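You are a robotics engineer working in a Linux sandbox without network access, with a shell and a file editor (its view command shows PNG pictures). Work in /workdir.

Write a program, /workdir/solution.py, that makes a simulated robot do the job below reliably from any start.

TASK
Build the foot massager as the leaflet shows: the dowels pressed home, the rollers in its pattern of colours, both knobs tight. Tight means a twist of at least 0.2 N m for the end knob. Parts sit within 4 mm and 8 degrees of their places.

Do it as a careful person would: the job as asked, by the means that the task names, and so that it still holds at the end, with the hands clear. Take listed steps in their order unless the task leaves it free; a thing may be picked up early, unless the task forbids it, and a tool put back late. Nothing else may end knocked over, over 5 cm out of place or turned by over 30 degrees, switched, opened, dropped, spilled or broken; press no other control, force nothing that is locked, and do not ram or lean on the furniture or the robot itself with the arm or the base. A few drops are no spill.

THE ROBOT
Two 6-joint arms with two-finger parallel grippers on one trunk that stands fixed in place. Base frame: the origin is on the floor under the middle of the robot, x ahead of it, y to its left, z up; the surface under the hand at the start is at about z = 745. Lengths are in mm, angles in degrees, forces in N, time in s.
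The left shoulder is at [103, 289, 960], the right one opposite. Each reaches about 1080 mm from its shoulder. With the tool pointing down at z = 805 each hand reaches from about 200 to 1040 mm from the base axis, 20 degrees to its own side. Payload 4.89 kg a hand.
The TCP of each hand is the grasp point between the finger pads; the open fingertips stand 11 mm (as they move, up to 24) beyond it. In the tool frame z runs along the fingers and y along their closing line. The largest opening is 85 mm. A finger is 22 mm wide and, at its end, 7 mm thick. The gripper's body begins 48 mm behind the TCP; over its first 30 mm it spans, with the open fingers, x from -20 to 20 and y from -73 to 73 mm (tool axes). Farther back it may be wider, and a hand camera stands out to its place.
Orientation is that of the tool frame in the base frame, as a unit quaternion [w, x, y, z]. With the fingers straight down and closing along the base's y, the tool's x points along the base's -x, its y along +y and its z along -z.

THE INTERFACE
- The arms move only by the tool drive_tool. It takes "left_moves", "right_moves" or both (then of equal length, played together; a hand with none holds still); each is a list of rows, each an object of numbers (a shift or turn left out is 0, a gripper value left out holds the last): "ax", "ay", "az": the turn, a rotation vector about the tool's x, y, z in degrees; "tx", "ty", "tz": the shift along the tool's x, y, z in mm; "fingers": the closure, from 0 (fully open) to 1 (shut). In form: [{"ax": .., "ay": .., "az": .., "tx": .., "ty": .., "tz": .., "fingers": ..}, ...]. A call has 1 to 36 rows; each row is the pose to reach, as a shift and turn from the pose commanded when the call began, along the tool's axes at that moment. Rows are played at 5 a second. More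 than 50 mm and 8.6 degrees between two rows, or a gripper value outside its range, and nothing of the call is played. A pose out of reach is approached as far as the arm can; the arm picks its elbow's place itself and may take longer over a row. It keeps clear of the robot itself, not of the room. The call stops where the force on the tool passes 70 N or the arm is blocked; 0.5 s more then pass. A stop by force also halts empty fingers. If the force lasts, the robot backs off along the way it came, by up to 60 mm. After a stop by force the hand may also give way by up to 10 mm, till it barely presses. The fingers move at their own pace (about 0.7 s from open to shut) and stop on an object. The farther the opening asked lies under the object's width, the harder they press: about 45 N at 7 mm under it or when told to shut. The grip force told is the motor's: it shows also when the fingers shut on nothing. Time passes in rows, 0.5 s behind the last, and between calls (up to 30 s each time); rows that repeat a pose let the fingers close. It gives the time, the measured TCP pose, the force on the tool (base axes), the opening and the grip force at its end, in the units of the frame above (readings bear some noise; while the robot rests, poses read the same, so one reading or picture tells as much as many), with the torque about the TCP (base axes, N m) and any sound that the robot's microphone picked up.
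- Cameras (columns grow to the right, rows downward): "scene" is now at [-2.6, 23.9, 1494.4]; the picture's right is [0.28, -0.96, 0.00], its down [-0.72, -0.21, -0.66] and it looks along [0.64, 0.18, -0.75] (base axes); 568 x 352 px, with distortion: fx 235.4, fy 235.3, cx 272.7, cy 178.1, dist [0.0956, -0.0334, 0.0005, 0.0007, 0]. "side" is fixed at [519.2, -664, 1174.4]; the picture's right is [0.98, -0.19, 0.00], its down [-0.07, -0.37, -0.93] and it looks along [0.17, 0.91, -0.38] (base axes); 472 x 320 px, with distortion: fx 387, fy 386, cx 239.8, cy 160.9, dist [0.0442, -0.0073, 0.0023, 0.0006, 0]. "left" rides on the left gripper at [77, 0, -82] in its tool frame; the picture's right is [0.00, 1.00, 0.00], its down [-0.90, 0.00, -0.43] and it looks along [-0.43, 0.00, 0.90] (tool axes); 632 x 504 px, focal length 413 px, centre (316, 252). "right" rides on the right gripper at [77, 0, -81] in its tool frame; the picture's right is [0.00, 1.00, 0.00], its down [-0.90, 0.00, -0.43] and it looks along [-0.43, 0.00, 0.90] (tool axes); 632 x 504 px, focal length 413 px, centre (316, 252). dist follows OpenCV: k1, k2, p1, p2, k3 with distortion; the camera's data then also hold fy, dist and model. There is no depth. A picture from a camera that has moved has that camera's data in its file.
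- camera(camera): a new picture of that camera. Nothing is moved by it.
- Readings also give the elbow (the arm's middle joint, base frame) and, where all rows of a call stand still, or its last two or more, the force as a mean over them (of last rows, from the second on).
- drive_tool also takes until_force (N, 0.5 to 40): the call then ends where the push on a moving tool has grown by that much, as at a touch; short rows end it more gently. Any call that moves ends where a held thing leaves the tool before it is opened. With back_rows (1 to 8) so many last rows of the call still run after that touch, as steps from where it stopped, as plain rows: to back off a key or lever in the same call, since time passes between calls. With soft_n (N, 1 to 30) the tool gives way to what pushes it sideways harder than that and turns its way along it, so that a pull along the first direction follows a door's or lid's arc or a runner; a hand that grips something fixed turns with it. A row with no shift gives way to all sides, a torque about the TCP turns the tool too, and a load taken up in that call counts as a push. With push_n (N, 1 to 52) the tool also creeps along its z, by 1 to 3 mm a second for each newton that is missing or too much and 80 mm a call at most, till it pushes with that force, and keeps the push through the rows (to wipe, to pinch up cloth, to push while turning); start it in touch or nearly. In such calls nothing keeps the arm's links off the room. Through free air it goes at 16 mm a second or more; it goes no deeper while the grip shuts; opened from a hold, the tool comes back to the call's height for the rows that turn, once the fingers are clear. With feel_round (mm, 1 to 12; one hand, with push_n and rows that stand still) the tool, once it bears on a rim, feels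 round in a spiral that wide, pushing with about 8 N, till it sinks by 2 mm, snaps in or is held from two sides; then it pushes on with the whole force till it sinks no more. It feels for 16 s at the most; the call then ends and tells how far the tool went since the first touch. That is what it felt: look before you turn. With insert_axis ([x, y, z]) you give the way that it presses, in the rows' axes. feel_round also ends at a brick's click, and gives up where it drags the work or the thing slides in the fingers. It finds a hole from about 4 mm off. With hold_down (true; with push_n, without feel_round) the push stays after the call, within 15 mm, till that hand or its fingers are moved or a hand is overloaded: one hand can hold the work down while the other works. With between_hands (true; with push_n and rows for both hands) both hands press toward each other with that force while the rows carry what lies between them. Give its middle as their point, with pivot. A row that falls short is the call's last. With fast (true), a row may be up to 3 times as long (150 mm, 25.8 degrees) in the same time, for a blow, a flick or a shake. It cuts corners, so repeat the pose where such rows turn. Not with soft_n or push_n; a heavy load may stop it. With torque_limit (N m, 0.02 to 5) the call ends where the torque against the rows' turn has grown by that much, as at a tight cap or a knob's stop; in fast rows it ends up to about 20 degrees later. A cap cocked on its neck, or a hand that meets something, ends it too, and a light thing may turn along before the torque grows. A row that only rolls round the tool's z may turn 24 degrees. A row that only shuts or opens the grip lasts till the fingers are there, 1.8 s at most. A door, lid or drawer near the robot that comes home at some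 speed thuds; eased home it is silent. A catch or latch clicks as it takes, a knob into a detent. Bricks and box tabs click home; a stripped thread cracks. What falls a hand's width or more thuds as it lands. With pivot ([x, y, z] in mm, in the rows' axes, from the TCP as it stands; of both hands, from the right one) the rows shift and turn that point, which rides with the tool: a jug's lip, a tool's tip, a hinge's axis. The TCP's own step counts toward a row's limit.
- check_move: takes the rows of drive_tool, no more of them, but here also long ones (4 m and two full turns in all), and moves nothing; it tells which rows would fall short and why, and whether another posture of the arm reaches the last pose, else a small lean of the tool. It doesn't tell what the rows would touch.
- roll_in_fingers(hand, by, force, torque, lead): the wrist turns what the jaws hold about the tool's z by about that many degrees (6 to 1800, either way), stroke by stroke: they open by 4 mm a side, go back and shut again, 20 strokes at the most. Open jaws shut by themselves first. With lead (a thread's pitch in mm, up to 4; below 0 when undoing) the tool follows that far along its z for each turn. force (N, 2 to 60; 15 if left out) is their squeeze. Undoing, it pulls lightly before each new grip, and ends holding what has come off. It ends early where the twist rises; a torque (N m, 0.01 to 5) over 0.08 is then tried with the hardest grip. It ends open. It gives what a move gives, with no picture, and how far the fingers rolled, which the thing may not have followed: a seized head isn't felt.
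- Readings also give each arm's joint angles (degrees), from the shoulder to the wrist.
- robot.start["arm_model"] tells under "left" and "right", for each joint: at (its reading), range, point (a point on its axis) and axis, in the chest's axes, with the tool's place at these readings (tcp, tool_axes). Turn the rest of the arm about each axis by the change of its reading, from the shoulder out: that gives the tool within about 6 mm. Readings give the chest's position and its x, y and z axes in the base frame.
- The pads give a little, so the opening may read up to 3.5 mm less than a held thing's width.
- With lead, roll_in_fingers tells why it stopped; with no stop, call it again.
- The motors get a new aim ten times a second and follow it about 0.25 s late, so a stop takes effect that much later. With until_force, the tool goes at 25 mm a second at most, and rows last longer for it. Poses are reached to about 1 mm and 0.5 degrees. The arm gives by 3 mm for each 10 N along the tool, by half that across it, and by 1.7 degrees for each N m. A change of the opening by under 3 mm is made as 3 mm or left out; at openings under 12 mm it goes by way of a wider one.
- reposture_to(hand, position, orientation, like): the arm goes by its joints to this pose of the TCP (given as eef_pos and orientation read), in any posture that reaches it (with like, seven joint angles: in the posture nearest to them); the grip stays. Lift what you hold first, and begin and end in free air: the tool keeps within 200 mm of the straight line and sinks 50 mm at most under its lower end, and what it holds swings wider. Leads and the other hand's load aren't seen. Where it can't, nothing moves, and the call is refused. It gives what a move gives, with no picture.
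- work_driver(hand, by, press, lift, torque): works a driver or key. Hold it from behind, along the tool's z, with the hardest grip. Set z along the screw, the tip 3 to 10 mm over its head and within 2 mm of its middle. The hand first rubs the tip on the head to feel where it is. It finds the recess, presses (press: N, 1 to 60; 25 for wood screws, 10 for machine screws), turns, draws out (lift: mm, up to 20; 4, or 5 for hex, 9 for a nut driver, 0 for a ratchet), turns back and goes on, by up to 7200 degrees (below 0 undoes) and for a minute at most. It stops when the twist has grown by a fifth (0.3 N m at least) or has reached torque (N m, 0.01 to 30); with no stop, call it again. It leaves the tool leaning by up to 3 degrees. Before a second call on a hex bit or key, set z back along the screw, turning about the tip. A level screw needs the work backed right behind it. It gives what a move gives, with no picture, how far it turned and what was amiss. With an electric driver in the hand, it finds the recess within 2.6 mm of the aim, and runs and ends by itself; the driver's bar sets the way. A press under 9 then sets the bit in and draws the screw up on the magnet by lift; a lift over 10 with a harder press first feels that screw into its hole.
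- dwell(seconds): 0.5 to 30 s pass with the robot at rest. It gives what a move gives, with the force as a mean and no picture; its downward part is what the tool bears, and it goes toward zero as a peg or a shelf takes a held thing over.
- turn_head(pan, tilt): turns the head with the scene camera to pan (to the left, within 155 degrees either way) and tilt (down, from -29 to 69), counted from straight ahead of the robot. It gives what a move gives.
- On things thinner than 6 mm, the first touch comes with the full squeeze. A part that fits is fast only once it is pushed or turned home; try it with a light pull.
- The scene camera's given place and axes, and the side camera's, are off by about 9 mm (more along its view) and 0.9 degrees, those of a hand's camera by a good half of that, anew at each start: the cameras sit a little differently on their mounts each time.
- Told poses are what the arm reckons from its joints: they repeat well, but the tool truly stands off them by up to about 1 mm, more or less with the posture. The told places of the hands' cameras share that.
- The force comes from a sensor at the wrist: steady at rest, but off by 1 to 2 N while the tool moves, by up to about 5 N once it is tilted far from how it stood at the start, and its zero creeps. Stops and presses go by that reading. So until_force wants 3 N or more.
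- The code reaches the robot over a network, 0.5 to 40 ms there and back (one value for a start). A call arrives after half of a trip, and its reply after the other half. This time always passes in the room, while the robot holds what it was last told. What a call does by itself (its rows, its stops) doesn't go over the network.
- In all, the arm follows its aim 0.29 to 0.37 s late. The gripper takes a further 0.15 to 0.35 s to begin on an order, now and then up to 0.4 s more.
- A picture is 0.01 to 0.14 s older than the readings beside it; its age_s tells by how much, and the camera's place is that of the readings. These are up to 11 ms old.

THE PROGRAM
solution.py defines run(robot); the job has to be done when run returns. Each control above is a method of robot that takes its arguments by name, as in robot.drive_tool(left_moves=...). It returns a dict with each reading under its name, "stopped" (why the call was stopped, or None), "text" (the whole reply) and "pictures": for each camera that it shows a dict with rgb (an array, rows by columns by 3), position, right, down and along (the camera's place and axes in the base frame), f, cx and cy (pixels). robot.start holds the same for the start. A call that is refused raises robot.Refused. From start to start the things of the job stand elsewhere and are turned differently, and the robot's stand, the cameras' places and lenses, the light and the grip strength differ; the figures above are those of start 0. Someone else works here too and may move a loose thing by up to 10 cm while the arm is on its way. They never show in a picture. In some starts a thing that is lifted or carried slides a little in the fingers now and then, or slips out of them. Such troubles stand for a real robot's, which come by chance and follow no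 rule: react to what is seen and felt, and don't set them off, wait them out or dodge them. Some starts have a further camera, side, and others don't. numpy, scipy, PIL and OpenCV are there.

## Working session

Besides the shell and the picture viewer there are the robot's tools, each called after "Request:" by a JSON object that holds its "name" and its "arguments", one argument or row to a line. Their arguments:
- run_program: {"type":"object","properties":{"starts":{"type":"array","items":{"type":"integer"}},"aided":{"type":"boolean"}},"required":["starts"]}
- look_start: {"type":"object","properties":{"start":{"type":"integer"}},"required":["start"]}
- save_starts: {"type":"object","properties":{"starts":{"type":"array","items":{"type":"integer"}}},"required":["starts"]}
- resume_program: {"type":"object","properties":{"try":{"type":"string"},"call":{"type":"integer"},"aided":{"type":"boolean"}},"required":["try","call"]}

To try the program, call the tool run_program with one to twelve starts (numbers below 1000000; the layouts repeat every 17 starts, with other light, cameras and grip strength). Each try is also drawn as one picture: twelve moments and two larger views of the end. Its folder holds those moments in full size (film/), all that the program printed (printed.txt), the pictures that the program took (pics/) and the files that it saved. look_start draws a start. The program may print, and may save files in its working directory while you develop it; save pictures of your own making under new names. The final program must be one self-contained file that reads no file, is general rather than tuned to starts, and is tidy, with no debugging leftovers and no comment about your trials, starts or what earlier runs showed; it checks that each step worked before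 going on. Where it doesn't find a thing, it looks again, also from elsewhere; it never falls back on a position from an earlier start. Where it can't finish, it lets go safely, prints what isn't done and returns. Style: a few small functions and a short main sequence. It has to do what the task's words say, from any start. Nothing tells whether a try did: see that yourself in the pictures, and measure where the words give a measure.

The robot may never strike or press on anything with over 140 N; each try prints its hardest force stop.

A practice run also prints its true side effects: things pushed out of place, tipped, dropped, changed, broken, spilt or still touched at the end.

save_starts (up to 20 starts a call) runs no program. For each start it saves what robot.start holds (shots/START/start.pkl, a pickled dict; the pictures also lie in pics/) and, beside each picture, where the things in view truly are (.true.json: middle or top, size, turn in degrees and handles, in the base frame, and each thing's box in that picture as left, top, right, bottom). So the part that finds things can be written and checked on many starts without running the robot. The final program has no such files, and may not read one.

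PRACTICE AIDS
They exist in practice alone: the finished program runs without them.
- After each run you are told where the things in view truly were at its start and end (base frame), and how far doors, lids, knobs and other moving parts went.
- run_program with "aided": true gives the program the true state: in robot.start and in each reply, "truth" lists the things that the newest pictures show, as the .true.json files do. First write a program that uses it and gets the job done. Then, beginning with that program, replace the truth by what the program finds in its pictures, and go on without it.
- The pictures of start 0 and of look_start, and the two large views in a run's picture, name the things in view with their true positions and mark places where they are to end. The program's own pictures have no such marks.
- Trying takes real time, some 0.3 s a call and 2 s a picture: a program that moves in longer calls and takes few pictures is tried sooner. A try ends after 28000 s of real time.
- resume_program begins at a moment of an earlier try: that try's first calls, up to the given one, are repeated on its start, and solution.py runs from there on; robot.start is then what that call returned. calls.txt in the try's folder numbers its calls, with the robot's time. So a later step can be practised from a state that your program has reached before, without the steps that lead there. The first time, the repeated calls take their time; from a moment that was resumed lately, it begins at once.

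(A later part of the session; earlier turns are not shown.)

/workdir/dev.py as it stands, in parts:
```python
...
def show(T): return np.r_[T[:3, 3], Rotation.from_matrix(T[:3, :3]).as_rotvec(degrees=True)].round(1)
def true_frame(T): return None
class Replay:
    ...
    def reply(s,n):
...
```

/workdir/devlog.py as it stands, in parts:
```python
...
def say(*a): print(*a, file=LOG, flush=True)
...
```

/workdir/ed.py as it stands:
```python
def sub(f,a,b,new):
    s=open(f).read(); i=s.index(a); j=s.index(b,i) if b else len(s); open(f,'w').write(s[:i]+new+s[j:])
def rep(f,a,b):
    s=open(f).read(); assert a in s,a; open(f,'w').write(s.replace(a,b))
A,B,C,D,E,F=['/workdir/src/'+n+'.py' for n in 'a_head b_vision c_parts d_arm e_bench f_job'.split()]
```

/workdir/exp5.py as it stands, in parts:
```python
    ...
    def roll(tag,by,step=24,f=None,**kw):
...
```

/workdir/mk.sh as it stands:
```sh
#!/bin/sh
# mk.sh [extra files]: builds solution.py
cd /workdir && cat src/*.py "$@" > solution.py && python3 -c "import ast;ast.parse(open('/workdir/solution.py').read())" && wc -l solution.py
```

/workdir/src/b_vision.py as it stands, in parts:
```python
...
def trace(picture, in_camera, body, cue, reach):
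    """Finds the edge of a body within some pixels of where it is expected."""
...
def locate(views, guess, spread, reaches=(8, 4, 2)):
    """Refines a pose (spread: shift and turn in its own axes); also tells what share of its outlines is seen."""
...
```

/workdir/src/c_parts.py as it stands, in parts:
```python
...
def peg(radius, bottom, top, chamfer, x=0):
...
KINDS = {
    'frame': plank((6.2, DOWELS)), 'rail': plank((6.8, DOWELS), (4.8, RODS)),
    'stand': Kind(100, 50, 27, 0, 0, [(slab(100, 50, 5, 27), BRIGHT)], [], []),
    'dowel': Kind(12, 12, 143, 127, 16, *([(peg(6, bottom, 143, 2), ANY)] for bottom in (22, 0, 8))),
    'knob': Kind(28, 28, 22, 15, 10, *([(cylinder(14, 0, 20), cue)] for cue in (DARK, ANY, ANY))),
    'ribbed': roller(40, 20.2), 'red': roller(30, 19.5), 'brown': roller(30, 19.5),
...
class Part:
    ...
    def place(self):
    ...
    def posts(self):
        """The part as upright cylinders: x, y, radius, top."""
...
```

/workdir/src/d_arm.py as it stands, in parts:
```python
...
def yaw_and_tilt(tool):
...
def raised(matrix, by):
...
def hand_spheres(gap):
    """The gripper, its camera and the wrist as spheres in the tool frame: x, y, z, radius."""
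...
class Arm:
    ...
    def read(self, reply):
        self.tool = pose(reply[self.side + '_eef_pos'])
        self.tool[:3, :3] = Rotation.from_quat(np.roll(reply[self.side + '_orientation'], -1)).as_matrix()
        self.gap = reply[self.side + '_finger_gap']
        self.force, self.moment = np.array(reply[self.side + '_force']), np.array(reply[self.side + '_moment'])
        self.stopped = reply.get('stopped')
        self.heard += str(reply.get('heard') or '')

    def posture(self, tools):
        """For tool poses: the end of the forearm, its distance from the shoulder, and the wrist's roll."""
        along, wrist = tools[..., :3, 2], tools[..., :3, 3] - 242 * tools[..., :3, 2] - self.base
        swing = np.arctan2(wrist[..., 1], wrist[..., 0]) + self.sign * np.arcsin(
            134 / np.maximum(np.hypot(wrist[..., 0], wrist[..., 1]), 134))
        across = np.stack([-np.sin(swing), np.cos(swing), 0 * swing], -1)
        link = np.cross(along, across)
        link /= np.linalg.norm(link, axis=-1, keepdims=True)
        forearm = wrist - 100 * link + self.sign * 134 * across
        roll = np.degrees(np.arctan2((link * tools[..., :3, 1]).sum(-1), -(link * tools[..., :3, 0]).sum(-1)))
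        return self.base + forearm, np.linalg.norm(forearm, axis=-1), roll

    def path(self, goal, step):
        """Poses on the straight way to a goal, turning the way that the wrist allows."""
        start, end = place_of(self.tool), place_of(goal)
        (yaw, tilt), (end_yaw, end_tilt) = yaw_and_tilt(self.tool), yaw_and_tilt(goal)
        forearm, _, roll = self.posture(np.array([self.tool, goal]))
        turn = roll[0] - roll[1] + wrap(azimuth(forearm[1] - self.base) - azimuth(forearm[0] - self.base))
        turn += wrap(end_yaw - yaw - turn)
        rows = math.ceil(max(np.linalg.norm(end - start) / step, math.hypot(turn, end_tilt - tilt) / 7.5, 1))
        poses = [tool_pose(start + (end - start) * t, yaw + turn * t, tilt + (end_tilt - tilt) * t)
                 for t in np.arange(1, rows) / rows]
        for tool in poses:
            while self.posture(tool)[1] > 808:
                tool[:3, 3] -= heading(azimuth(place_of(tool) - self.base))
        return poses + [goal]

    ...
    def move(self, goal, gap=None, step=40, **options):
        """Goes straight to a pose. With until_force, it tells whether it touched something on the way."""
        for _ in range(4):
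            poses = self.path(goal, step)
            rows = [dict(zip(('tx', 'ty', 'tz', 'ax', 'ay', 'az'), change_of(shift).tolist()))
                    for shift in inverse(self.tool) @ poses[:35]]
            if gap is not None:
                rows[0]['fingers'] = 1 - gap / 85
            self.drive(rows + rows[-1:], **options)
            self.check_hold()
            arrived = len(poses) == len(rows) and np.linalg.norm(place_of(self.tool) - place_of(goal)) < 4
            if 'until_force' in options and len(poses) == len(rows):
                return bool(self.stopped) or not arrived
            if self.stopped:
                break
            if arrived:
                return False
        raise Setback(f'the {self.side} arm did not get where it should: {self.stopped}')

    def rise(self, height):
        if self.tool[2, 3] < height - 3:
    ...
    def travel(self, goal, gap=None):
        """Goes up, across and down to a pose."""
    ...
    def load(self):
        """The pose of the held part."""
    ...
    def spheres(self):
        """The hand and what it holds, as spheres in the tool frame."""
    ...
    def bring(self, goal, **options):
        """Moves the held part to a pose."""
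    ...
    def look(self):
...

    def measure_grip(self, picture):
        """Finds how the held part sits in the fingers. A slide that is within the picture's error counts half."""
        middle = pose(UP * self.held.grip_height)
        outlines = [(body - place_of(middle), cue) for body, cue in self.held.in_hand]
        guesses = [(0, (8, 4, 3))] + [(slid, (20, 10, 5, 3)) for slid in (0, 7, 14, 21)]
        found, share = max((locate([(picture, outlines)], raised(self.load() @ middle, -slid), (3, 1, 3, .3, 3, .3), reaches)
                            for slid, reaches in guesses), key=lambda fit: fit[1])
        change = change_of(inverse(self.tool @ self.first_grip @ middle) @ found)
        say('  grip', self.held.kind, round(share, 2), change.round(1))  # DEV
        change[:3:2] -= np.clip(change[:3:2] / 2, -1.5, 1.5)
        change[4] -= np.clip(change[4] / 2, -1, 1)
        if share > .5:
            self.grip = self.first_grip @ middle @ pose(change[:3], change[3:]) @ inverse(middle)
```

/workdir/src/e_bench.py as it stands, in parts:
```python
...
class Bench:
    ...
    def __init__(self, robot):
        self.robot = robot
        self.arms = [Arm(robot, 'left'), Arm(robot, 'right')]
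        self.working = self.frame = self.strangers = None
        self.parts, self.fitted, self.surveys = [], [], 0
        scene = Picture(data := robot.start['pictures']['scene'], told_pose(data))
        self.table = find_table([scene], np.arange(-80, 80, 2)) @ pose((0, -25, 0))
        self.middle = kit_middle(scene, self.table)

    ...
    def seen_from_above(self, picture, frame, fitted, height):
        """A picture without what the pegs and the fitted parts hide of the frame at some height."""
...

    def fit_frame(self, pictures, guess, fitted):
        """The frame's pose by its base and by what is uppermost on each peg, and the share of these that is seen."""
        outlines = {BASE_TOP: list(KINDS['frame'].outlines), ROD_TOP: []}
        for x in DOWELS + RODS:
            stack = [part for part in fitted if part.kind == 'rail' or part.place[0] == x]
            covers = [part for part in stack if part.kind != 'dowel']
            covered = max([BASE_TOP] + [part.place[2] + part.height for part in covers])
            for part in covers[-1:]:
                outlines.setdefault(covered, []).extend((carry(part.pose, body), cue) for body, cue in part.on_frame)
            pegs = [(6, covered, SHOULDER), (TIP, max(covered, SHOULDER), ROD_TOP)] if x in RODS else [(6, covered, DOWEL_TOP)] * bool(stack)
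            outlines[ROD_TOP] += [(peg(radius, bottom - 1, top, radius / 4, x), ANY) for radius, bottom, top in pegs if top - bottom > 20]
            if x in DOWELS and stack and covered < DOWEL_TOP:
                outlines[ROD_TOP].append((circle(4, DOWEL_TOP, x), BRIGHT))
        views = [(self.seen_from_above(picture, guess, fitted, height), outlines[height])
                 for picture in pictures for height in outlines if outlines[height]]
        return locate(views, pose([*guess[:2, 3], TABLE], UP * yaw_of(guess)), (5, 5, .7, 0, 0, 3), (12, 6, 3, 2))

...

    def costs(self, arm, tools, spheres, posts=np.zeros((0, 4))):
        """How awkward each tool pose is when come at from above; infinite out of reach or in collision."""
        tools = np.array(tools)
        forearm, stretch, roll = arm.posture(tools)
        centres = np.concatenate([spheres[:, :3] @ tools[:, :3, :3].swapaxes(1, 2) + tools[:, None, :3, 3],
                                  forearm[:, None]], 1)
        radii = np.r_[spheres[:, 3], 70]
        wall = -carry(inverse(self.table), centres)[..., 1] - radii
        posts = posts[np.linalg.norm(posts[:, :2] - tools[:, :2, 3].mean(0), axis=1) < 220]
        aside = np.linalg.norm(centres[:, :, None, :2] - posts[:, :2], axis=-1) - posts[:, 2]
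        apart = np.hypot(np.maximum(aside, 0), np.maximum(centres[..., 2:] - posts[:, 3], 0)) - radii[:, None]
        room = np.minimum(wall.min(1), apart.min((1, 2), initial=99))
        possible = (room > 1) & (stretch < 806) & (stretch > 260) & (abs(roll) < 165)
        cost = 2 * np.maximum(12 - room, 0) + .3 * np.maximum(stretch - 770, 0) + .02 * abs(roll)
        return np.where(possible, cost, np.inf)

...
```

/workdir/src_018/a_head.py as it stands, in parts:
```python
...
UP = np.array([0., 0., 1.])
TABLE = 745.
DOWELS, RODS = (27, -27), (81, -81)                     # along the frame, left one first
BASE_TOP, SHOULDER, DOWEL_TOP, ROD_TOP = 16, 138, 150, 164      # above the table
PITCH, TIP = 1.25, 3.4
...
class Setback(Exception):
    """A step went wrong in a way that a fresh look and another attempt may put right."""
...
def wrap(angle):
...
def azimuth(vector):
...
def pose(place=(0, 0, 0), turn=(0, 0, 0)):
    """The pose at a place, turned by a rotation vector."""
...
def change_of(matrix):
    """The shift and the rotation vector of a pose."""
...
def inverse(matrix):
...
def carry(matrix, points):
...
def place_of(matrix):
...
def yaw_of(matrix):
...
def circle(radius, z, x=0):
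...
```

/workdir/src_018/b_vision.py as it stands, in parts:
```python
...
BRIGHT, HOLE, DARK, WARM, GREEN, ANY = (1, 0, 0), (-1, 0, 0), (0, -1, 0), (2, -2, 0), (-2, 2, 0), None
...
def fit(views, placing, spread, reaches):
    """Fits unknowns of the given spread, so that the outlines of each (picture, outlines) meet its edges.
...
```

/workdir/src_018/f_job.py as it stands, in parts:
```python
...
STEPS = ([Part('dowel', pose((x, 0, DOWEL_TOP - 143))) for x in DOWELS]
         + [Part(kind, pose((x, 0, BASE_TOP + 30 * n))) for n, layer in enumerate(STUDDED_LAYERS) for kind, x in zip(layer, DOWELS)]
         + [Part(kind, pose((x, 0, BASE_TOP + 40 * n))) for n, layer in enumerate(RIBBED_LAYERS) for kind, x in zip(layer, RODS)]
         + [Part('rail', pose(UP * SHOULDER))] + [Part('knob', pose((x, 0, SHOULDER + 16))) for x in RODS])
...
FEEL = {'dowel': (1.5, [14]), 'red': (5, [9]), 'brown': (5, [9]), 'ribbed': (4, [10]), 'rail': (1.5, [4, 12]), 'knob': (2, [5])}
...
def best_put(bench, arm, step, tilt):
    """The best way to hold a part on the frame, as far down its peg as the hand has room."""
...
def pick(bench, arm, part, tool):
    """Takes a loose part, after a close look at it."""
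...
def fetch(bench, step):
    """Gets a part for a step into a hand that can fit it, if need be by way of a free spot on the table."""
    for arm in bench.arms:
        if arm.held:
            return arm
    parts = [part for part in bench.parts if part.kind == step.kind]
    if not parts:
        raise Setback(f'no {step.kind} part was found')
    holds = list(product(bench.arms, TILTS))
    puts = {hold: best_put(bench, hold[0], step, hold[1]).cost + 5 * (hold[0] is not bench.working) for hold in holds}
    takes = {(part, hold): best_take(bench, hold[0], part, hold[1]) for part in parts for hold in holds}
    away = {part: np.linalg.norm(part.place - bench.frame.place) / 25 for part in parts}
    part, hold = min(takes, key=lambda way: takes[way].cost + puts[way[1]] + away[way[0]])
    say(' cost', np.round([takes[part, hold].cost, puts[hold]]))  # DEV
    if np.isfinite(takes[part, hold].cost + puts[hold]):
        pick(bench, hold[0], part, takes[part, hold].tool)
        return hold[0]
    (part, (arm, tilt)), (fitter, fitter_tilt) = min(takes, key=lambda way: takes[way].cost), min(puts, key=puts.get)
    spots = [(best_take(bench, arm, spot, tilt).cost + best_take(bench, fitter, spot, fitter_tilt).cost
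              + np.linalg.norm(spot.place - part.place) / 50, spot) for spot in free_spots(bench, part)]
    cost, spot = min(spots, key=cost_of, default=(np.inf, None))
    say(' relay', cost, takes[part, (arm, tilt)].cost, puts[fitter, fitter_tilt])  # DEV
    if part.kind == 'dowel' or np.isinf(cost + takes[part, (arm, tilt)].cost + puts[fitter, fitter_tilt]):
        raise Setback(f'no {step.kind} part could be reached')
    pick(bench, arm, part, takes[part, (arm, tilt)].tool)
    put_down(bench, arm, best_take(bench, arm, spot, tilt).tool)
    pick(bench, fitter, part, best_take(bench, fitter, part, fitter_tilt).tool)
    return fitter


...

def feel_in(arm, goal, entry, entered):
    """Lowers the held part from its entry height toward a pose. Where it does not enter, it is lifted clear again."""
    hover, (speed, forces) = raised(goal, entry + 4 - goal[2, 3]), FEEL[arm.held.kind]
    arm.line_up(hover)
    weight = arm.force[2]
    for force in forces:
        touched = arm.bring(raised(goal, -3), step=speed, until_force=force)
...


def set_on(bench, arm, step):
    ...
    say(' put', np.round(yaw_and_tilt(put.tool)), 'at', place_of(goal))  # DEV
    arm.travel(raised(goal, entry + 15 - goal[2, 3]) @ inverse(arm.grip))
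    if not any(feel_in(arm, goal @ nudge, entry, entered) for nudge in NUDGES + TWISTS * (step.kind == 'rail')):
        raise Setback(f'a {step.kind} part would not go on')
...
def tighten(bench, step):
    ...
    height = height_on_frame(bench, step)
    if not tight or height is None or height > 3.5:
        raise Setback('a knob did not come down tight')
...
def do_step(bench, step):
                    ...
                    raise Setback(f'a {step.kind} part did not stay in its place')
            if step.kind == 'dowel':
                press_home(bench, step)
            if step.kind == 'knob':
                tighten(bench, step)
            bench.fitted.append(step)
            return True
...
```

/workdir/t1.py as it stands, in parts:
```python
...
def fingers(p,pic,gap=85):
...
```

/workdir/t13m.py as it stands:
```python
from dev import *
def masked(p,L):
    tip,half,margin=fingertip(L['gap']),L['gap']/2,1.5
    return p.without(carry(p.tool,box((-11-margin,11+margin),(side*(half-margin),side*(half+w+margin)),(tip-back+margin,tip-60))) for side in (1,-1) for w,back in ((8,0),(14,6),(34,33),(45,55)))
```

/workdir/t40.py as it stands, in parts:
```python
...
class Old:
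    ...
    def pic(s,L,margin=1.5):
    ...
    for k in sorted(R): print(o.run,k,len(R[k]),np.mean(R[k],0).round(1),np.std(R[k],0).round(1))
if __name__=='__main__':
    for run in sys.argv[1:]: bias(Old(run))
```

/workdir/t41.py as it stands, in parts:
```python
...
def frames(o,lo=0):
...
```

View /workdir/v/a.png

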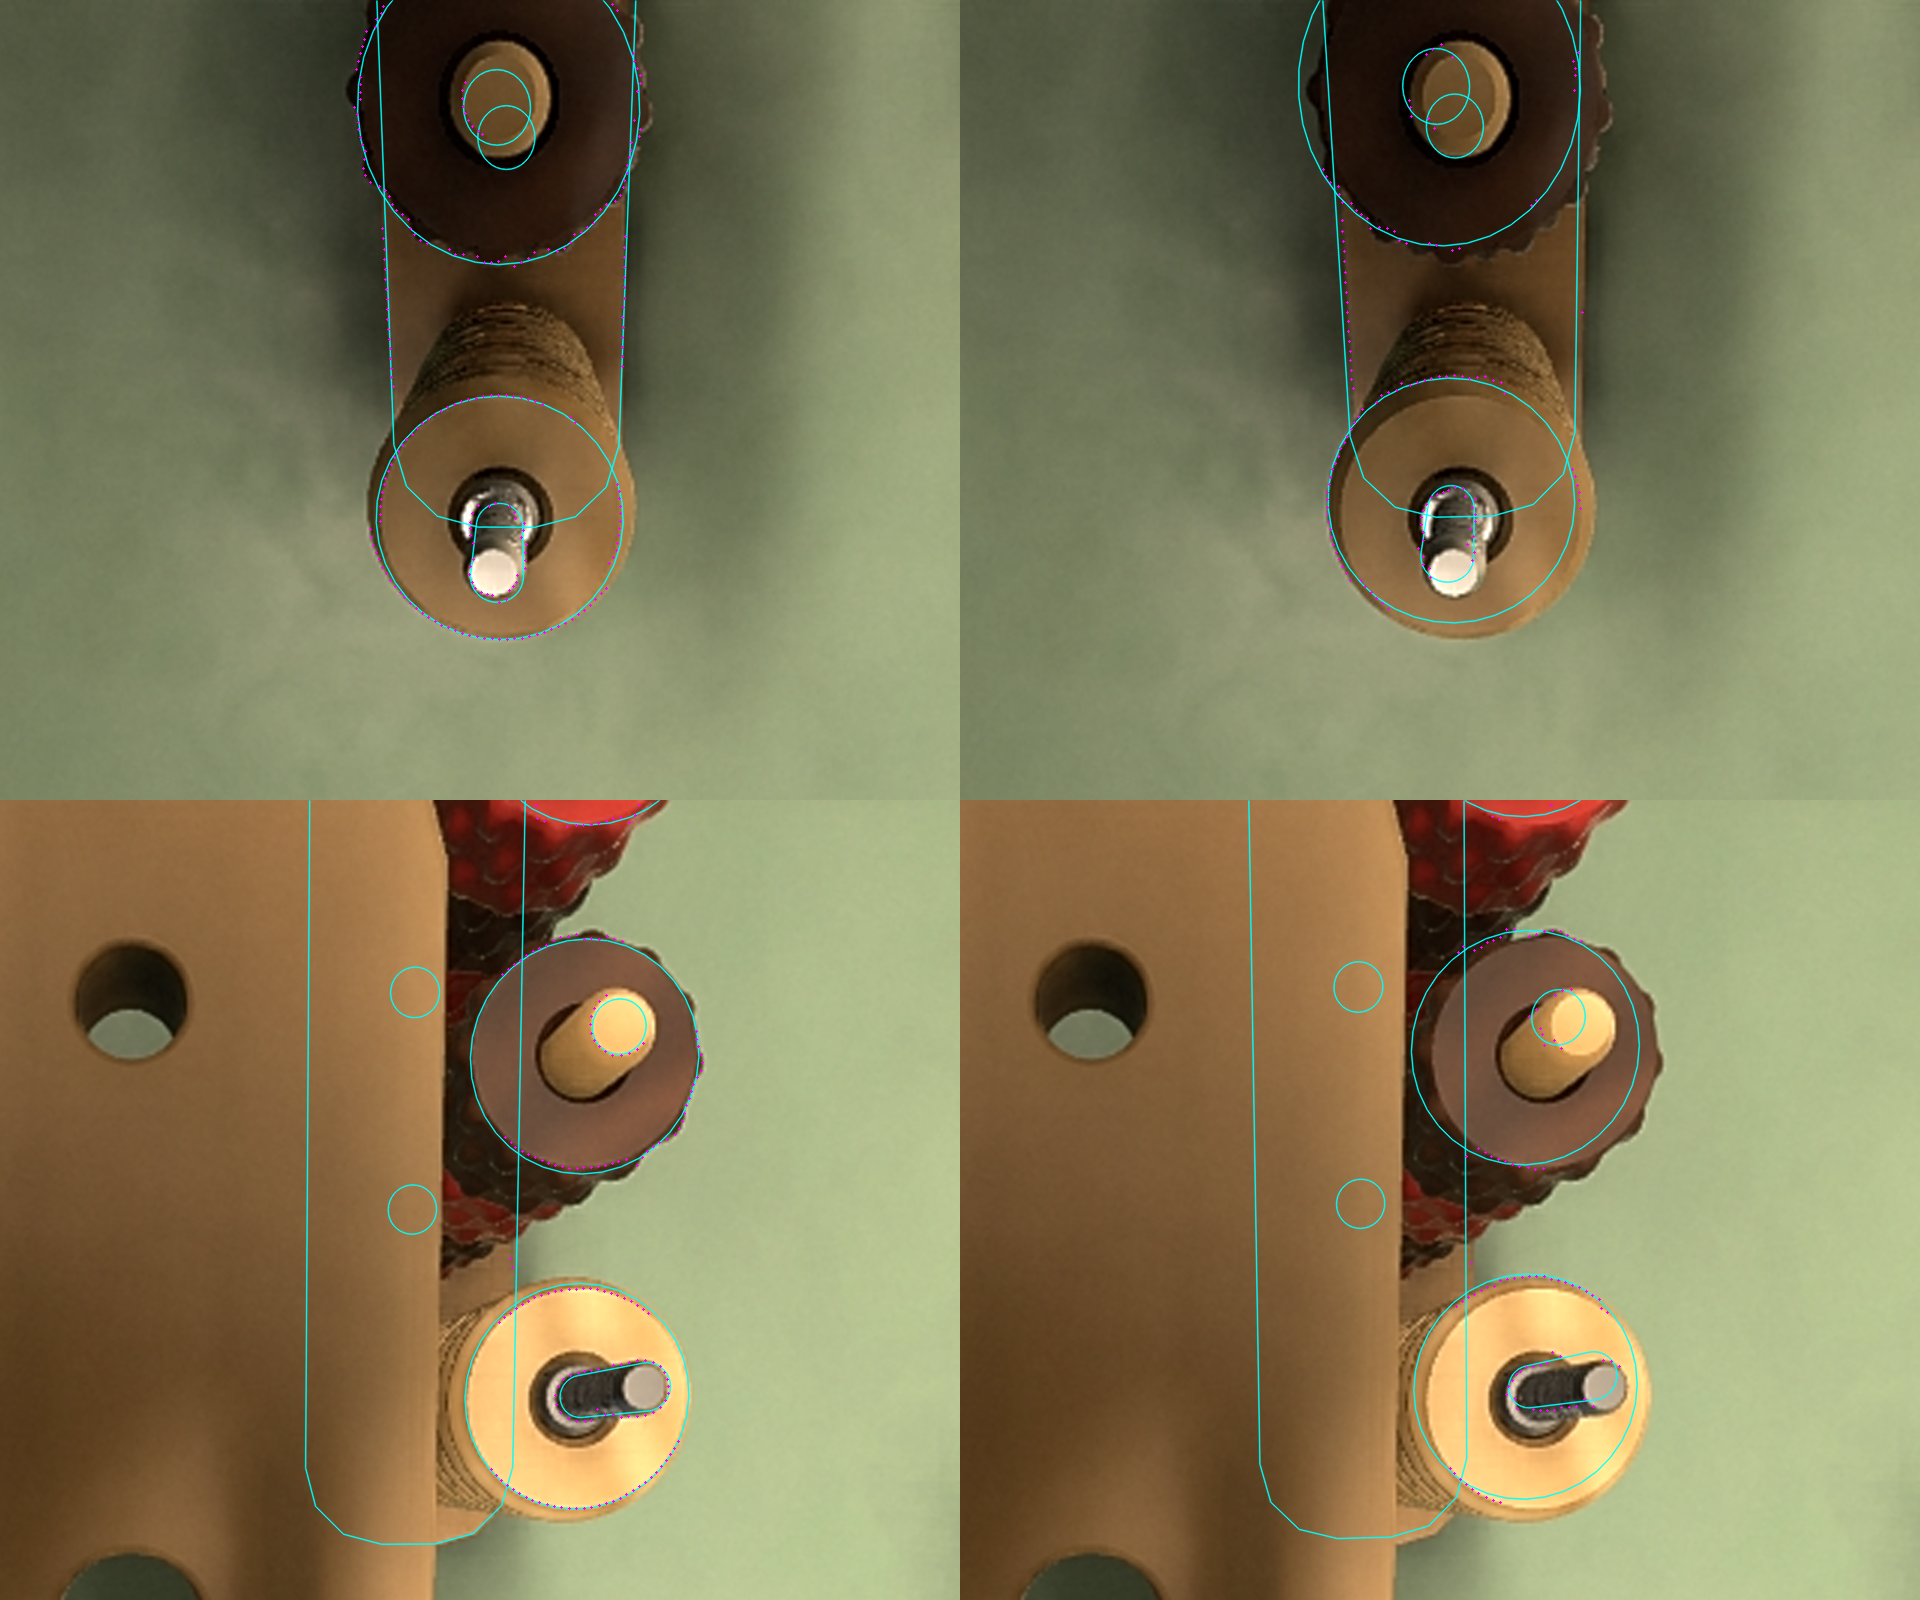

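```bash
cd /workdir && cat > t43.py <<'E'
from t40 import *
dev.say=lambda *a:None
def across(p,where,outl):
    return sum((trace(p,inverse(p.pose)@where,b,c,1.5).normals[:,1]**2).sum() for b,c in outl)
if __name__=='__main__':
  for run in sys.argv[1:]:
    o=Old(run)
    for L in o.Ls:
        if L['held']!='dowel' or L['fn']!='aim': continue
        p=o.pic(L); q=Part(L['held'],pose()); m=pose(UP*q.grip_height); outl=[(b-place_of(m),c) for b,c in q.in_hand]
        T=L['tool']@L['grip']@m; row=[]
        for off in (0,5,11,18):
            fits=[locate([(p,outl)],raised(T,off-s),(3,1,3,.3,3,.3),re) for s,re in [(0,(8,4,3))]+[(s,(20,10,5,3)) for s in (0,7,14,21)]]
            sc=[across(p,f,outl) for f,sh in fits]; f=fits[np.argmax(sc)][0]; ch=change_of(inverse(T)@f)
            bot=carry(inverse(T)@f,(0,0,-127))
            row.append(f'z{ch[2]:.1f} xb{bot[0]:.1f} y{bot[1]:.1f} {np.round(sc).astype(int)}')
        print(run[4:],L['side'][0],round(yaw_and_tilt(L['tool'])[1]),*row,sep=' | ')
E
python3 t43.py 018_start19 018_start20 018_start21 018_start26 018_start29 016_start1 016_start12 016_start16 016_start9
```

```text
start19 | r | -28 | z1.5 xb-2.0 y-0.2 [16 16 13 11  7] | z1.5 xb-2.0 y-0.2 [15 15 16 11 14] | z1.4 xb-2.0 y-0.2 [ 1  7 15 16 12] | z1.4 xb-2.0 y-0.2 [ 1  3  7 15 16]
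start19 | l | -35 | z0.6 xb-2.2 y-0.1 [16 16  7  7  5] | z0.6 xb-2.2 y-0.1 [ 1 16 16  7  3] | z0.6 xb-2.2 y-0.1 [ 0  7 16 16  7] | z0.6 xb-2.2 y-0.1 [ 0  0  7 16 16]
start20 | r | -14 | z0.7 xb-1.1 y0.2 [18 18 13 11 12] | z1.0 xb-1.1 y0.2 [18 18 18 12 10] | z1.0 xb-1.1 y0.2 [ 3  5 18 18 13] | z1.0 xb-1.1 y0.2 [ 7  5  5 18 18]
start20 | r | -14 | z0.9 xb-1.2 y0.2 [18 18 15  9 14] | z1.3 xb-1.3 y0.1 [18 18 18  9 12] | z1.2 xb-1.3 y0.2 [ 7 12 18 18  7] | z1.2 xb-1.3 y0.2 [ 2  2 12 18 18]
start21 | r | -14 | z0.6 xb-1.4 y0.0 [18 18 16 13 12] | z0.5 xb-1.4 y0.0 [11 18 18 11 11] | z0.8 xb-1.5 y0.0 [ 6 12 18 18 11] | z0.8 xb-1.5 y0.0 [ 2  2 12 18 18]
start21 | r | -7 | z1.1 xb-1.2 y-0.5 [18 18 14  8  5] | z1.6 xb-1.3 y-0.5 [15 19 18 15  9] | z1.5 xb-1.3 y-0.5 [ 5 17 19 18 12] | z1.5 xb-1.3 y-0.5 [ 2 14 17 19 18]
start26 | r | 0 | z-1.3 xb-0.1 y-0.2 [18 18 16 12  9] | z-0.5 xb-0.3 y-0.2 [ 8 18 18 15  8] | z-0.7 xb-0.2 y-0.2 [ 2  8 18 18 16] | z-0.7 xb-0.2 y-0.2 [ 1  1  8 18 18]
start26 | r | 0 | z-1.3 xb-0.3 y-0.1 [16 16 13 13  8] | z-0.4 xb-0.5 y-0.1 [ 6 16 15 11 11] | z-0.6 xb-0.5 y-0.1 [ 6  6 16 15 11] | z-0.6 xb-0.5 y-0.1 [ 4  6  6 16 15]
start29 | r | -28 | z-12.7 xb6.3 y-0.4 [15 15 14 17  9] | z-5.9 xb2.2 y-0.3 [15 16 15 17 14] | z-0.5 xb-1.2 y-0.3 [ 3  8 15 15 13] | z-0.5 xb-1.2 y-0.3 [ 3  2  8 15 15]
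start29 | r | -35 | z0.5 xb-2.4 y-0.3 [16 11 12  9 12] | z1.7 xb-3.3 y-0.2 [ 2 16 15  8 11] | z1.7 xb-3.3 y-0.2 [ 1  7 16 15 10] | z1.7 xb-3.3 y-0.2 [ 1  1  7 16 15]
start1 | r | 0 | z0.5 xb-1.0 y0.2 [18 18 11  7 10] | z1.5 xb-1.3 y0.2 [ 9 19 18 10  9] | z1.2 xb-1.2 y0.2 [ 8  8 19 18  9] | z1.2 xb-1.2 y0.2 [ 1  8  8 19 18]
start1 | r | 0 | z0.3 xb-0.6 y-0.0 [18 18 14 10  9] | z1.3 xb-0.9 y-0.0 [ 9 19 15 14 10] | z1.2 xb-0.8 y-0.0 [ 8  8 19 18 14] | z1.2 xb-0.8 y-0.0 [ 2  8  8 19 18]
start12 | r | -28 | z-1.1 xb-0.4 y0.1 [14 14 14  9  4] | z1.3 xb-1.8 y0.1 [ 8 16 14 10  9] | z1.3 xb-1.8 y0.1 [ 4  8 16 14  8] | z1.3 xb-1.8 y0.1 [ 1  1  8 16 14]
start12 | r | -35 | z-3.2 xb0.7 y0.1 [15 15 15 10  1] | z2.0 xb-2.8 y0.1 [16 16 15 15  9] | z2.0 xb-2.8 y0.1 [ 1  7 16 15  8] | z2.0 xb-2.8 y0.1 [ 1  0  7 16 15]
start16 | r | 0 | z1.2 xb-0.6 y-0.1 [17 17 16 10  8] | z2.5 xb-0.9 y-0.1 [17 17 17 12  8] | z2.2 xb-0.8 y-0.1 [ 7  7 17 17 12] | z2.2 xb-0.8 y-0.1 [ 1  7  7 17 17]
start16 | r | 0 | z1.2 xb-0.1 y-0.2 [17 17 10  6  7] | z2.3 xb-0.4 y-0.2 [17 17 17 10  7] | z2.0 xb-0.3 y-0.2 [14 14 17 17 10] | z2.0 xb-0.3 y-0.2 [ 8 14 14 17 17]
start9 | r | 0 | z-0.0 xb0.5 y-0.4 [21 21 18 16 12] | z0.6 xb0.4 y-0.4 [ 9 21 21 19 15] | z0.4 xb0.5 y-0.4 [ 8  8 21 21 17] | z0.4 xb0.5 y-0.4 [ 3  1  8 21 21]
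start9 | r | 0 | z-0.2 xb-0.1 y-0.2 [18 18 16 13 11] | z0.4 xb-0.2 y-0.3 [ 7 18 18 16 10] | z0.3 xb-0.2 y-0.3 [ 7  7 18 18 16] | z0.3 xb-0.2 y-0.3 [ 2  2  7 18 18]
```

```bash
cd /workdir && python3 - <<'E'
from ed import *
# wrist housing
rep(D,'''"""For tool poses: the end of the forearm, its distance from the shoulder, and the wrist's roll."""''',
 '''"""For tool poses: three points along the wrist's housing, how far the arm stretches, and the wrist's roll."""''')
rep(D,"""        forearm = wrist - 100 * link + self.sign * 134 * across
""","""        housing = np.stack([wrist - 100 * link + self.sign * aside * across for aside in (134, 67, 0)], -2)
""")
rep(D,"return self.base + forearm, np.linalg.norm(forearm, axis=-1), roll","return self.base + housing, np.linalg.norm(housing[..., 0, :], axis=-1), roll")
rep(D,"""        forearm, _, roll = self.posture(np.array([self.tool, goal]))
        turn = roll[0] - roll[1] + wrap(azimuth(forearm[1] - self.base) - azimuth(forearm[0] - self.base))
""","""        housing, _, roll = self.posture(np.array([self.tool, goal]))
        turn = roll[0] - roll[1] + wrap(azimuth(housing[1, 0] - self.base) - azimuth(housing[0, 0] - self.base))
""")
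sub(E,"        forearm, stretch, roll = arm.posture(tools)","        wall =","""        housing, stretch, roll = arm.posture(tools)
        centres = np.concatenate([spheres[:, :3] @ tools[:, :3, :3].swapaxes(1, 2) + tools[:, None, :3, 3], housing], 1)
        radii = np.r_[spheres[:, 3], 70, 60, 68]
""")
rep(E,"        posts = posts[np.linalg.norm(posts[:, :2] - tools[:, :2, 3].mean(0), axis=1) < 220]\n",
      "        distance = np.linalg.norm(posts[:, :2] - tools[:, :2, 3].mean(0), axis=1)\n        posts = posts[distance < np.where(posts[:, 3] > TABLE + 100, 380, 220)]\n")
rep(D,"""        self.stopped = reply.get('stopped')
""","""        self.stopped = reply.get('stopped') or next((key for key in reply if 'leant on' in key), None)
""")
# dowel gauge
sub(D,"    def measure_grip(self, picture):",None,'''    def measure_grip(self, picture):
        """Finds how the held part sits in the fingers. A slide that is within the picture's error counts half."""
        middle = pose(UP * self.held.grip_height)
        outlines = [(body - place_of(middle), cue) for body, cue in self.held.in_hand]
        slides = (0, 7, 14, 21) if self.held.kind != 'dowel' else ()
        guesses = [(0, (8, 4, 3))] + [(slid, (20, 10, 5, 3)) for slid in slides or [0]]
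        found, share = max((locate([(picture, outlines)], raised(self.load() @ middle, -slid),
                                   (3, 1, 3 * bool(slides), .3, 3, .3), reaches)
                            for slid, reaches in guesses), key=lambda fit: fit[1])
        change = change_of(inverse(self.tool @ self.first_grip @ middle) @ found)
        say('  grip', self.held.kind, round(share, 2), change.round(1))  # DEV
        change[:3:2] -= np.clip(change[:3:2] / 2, -1.5, 1.5)
        change[4] -= np.clip(change[4] / 2, -1, 1)
        if share > .5:
            self.grip = self.first_grip @ middle @ pose(change[:3], change[3:]) @ inverse(middle)
''')
rep(F,"def feel_in(arm,",'''def gauge(arm, spot):
    """Touches a spot with the held dowel's end. That tells better than a picture how far it has slid."""
    arm.grip = arm.first_grip
    arm.travel(raised(spot, 30) @ inverse(arm.grip))
    if not arm.bring(raised(spot, -8), step=2, until_force=FEEL['dowel'][1][0]):
        raise Setback('the dowel did not meet the frame')
    slid = arm.load()[2, 3] - spot[2, 3]
    say('  gauge', round(slid, 1), arm.force)  # DEV
    if abs(slid) > 2:
        arm.grip = arm.first_grip = inverse(arm.tool) @ raised(arm.load(), -slid)
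    arm.bring(raised(spot, 10))
    arm.look()


def feel_in(arm,''')
rep(F,"""    arm.travel(raised(goal, entry + 15 - goal[2, 3]) @ inverse(arm.grip))
""","""    if step.kind == 'dowel':
        gauge(arm, raised(pose(15 * bench.frame.pose[:3, 1]) @ goal, entry - goal[2, 3]))
    else:
        arm.travel(raised(goal, entry + 15 - goal[2, 3]) @ inverse(arm.grip))
""")
# frame fit
sub(E,"    def fit_frame(self","    def costs(",'''    def fit_frame(self, pictures, guess, fitted, reaches=(12, 6, 3, 2)):
        """The frame's pose by its base and by what is uppermost on each peg, and the share of these that is seen."""
        outlines, uppermost = {BASE_TOP: list(KINDS['frame'].outlines), ROD_TOP: []}, {}
        for x in DOWELS + RODS:
            stack = [part for part in fitted if part.kind == 'rail' or part.place[0] == x]
            covers = [part for part in stack if part.kind not in ('dowel', 'knob')][-1:]
            covered = max([BASE_TOP] + [part.place[2] + part.height for part in covers])
            uppermost.update(dict.fromkeys(covers, covered))
            pegs = [(6, covered, SHOULDER), (TIP, max(covered, SHOULDER), ROD_TOP)] if x in RODS else [(6, covered, DOWEL_TOP)] * bool(stack)
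            outlines[ROD_TOP] += [(peg(radius, bottom - 1, top, radius / 4, x), ANY) for radius, bottom, top in pegs if top - bottom > 20]
            if x in DOWELS and stack and covered < DOWEL_TOP:
                outlines[ROD_TOP].append((circle(4, DOWEL_TOP, x), BRIGHT))
        for part, height in uppermost.items():
            outlines.setdefault(height, []).extend((carry(part.pose, body), cue) for body, cue in part.on_frame)
        views = [(self.seen_from_above(picture, guess, fitted, height), outlines[height])
                 for picture in pictures for height in outlines if outlines[height]]
        return locate(views, pose([*guess[:2, 3], TABLE], UP * yaw_of(guess)), (5, 5, .7, 0, 0, 3), reaches)

    def measure_frame(self, pictures, added=()):
        """Sets the frame's pose right, if it is seen about where it was."""
        fitted = self.fitted + list(added)
        found, share = self.fit_frame(pictures, self.frame.pose, fitted)
        if share < .6:
            roughly, _ = self.fit_frame(pictures, self.frame.pose, fitted, (36, 24, 12, 6))
            found, share = max((found, share), self.fit_frame(pictures, roughly, fitted), key=lambda fit: fit[1])
        say('  frame', round(share, 2), show(inverse(self.frame.pose) @ found)[[0, 1, 2, 5]], 'truth', true_frame(found))  # DEV
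        if share > .46:
            self.frame.pose = found
        return share > .46

''')
rep(F,"height > 3.5","height > 5")
rep(E,"self.parts, self.fitted, self.surveys = [], [], 0","self.parts, self.fitted, self.surveys, self.holds_tried = [], [], 0, []")
rep(F,"""    puts = {hold: best_put(bench, hold[0], step, hold[1]).cost + 5 * (hold[0] is not bench.working) for hold in holds}
""","""    puts = {hold: best_put(bench, hold[0], step, hold[1]).cost + 5 * (hold[0] is not bench.working)
            + 8 * bench.holds_tried.count(hold) for hold in holds}
""")
rep(F,"""        pick(bench, hold[0], part, takes[part, hold].tool)
""","""        bench.holds_tried.append(hold)
        pick(bench, hold[0], part, takes[part, hold].tool)
""")
rep(F,"""    for arm in bench.arms:
        arm.heard = ''
""","""    bench.holds_tried.clear()
    for arm in bench.arms:
        arm.heard = ''
""")
E
python3 t41.py 16 018_start21 018_start29 018_start26; grep -n "posture" src/*.py
```

```text
018_start21
436 l view 16 [-91.   0.] [-2.3 -3.1  1.3 -1.3] 0.64
445 l aim 16 [-91.  21.] [-1.4 -2.4  1.5  1. ] 0.68
447 l aim 16 [-92.  21.] [-1.7 -3.5  0.7 -1.3] 0.58
447 l ALL 16 [-92.  21.] [-1.4 -2.5  1.2  0.5] 0.6
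480 l view 17 [-90.  -0.] [-0.7 -1.4  0.4 -0. ] 1.0
489 l aim 17 [-0.  0.] [-0.5 -1.   0.3 -0. ] 1.0
499 l view 18 [-167.   -0.] [-1.5 -1.9  0.5 -0.4] 0.88
547 l view 17 [-12.  -0.] [-1.8 -1.4  0.4  0.2] 0.76
570 l aim 18 [-16.  -0.] [-1.8 -1.2  0.4  0.3] 0.82
579 l view 19 [-179.   -0.] [-1.3 -1.7  0.9  0.6] 0.86
018_start29
369 r view 16 [71. -0.] [ 0.4 -0.2  0.4 -0.2] 0.82
379 l aim 16 [-79.  14.] [-0.9 -0.  -0.2 -0.5] 0.71
381 l aim 16 [-79.  14.] [-1.3  0.  -0.6 -0.2] 0.74
383 l aim 16 [-79.  14.] [-1.1  0.3  0.3 -0.2] 0.74
385 l aim 16 [-79.  14.] [-0.8  0.4  0.  -0.3] 0.76
385 l ALL 16 [-79.  14.] [-1.1  0.3  0.2 -0.3] 0.74
402 l view 17 [-79.   0.] [-2.2 -0.  -1.1  0. ] 1.0
411 l aim 17 [-4. -0.] [-2.1 -0.1 -1.3 -0. ] 0.98
420 l view 18 [-166.    0.] [-2.1 -0.4 -0.6 -0.3] 0.79
468 l view 17 [-8.  0.] [-2.2  3.6  0.  -2. ] 0.26
506 r view 18 [-25.  -0.] [-0.2  0.2 -0.2  0.5] 1.0
516 l aim 18 [-13.   0.] [-2.1  0.3 -1.1  0.4] 1.0
528 l view 19 [-178.    0.] [-1.8  0.1 -0.8  0.1] 0.79
018_start26
339 l view 16 [-62.  -0.] [0.4 0.1 1.1 0.5] 0.68
348 l aim 16 [-92.  -0.] [1.5 0.4 0.9 0.2] 0.72
350 l aim 16 [-92.  -0.] [ 0.8 -0.2 -0.4  0.2] 0.69
352 l aim 16 [-92.   0.] [ 0.4 -0.2  0.1 -0.2] 0.75
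354 l aim 16 [-92.  -0.] [ 0.3  0.6 -0.1 -0.1] 0.77
354 l ALL 16 [-92.  -0.] [0.9 0.2 0.2 0.4] 0.67
371 l view 17 [-92.  -0.] [ 0.4 -0.5 -0.7  0.1] 1.0
380 l aim 17 [-2.  0.] [-0.  -0.5 -0.6  0.1] 0.99
389 l view 18 [-163.    0.] [ 0.4 -0.7 -1.4  0.1] 0.9
437 l view 17 [-5.  0.] [-0.   0.2 -0.4 -0.1] 0.75
446 l aim 18 [-13.   0.] [ 0.3  0.2 -0.6 -0.1] 1.0
455 l view 19 [-178.   -0.] [ 0.7  0.6 -1.   0.3] 0.91
src/d_arm.py:65:    def posture(self, tools):
src/d_arm.py:81:        housing, _, roll = self.posture(np.array([self.tool, goal]))
src/d_arm.py:88:            while self.posture(tool)[1] > 808:
src/e_bench.py:69:        housing, stretch, roll = arm.posture(tools)
src/f_job.py:234:    say('  turn', round(by), place_of(arm.tool), round(float(arm.posture(arm.tool)[2])), arm.force, arm.moment, arm.gap, bool(arm.stopped))  # DEV
src/f_job.py:239:    turn(arm, 160 - arm.posture(arm.tool)[2], 15, push_n=4, torque_limit=.12)
src/f_job.py:246:    turn(arm, roll - arm.posture(arm.tool)[2], 24)
```

```bash
cd /workdir && python3 - <<'E'
from ed import *
rep(D,"""            if self.stopped:
                break
            if arrived:
                return False
""","""            if arrived:
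                return False
            if self.stopped:
                break
""")
rep(F,'''def gauge(arm, spot):
    """Touches a spot with the held dowel's end. That tells better than a picture how far it has slid."""
    arm.grip = arm.first_grip
''','''def gauge(bench, arm, hole):
    """Touches the frame beside a hole with the held dowel. That tells better than a picture how far it has slid."""
    arm.grip = arm.first_grip
    spots = [pose(aside * bench.frame.pose[:3, 1]) @ hole for aside in (15, -15)]
    spot = spots[bench.costs(arm, spots @ inverse(arm.grip), hand_spheres(arm.gap), bench.posts()).argmin()]
''')
rep(F,"gauge(arm, raised(pose(15 * bench.frame.pose[:3, 1]) @ goal, entry - goal[2, 3]))","gauge(bench, arm, raised(goal, entry - goal[2, 3]))")
E
cat > t44.py <<'E'
from t41 import *
dev.say=print
o=Old('018_start29')
for L,p,n,T in frames(o,17):
    if L['n']==468:
        o.b.frame=Part('frame',L['frame']); o.b.fitted=STEPS[:17]; t=time.time(); o.b.measure_frame([p],[STEPS[17]]); print(show(inverse(T)@o.b.frame.pose),time.time()-t)
E
python3 t44.py; ./mk.sh devlog.py
```

```text
  calib 2 8 [-2.6 -1.7 -4.3] [-1.1  0.9 -0.6  0.4  0.1 -0.9 -0.4 -2.8  1.3  1.3  0.7  3.1 -0. ] 0.96 [143 186]
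  calib 2 5 [ 1.5  2.3 -7.5] [-0.7 -0.3  0.  -0.1  0.2 -0.3  0.2 -1.3  1.4  1.5 -2.1  3.4  0. ] 0.96 [173 205]
  frame 0.77 [ 0.1 -8.6  0.1  5.8] truth None
[-2.1  0.1 -0.9  0.   0.   0.4] 0.11829113960266113
1146 solution.py
```

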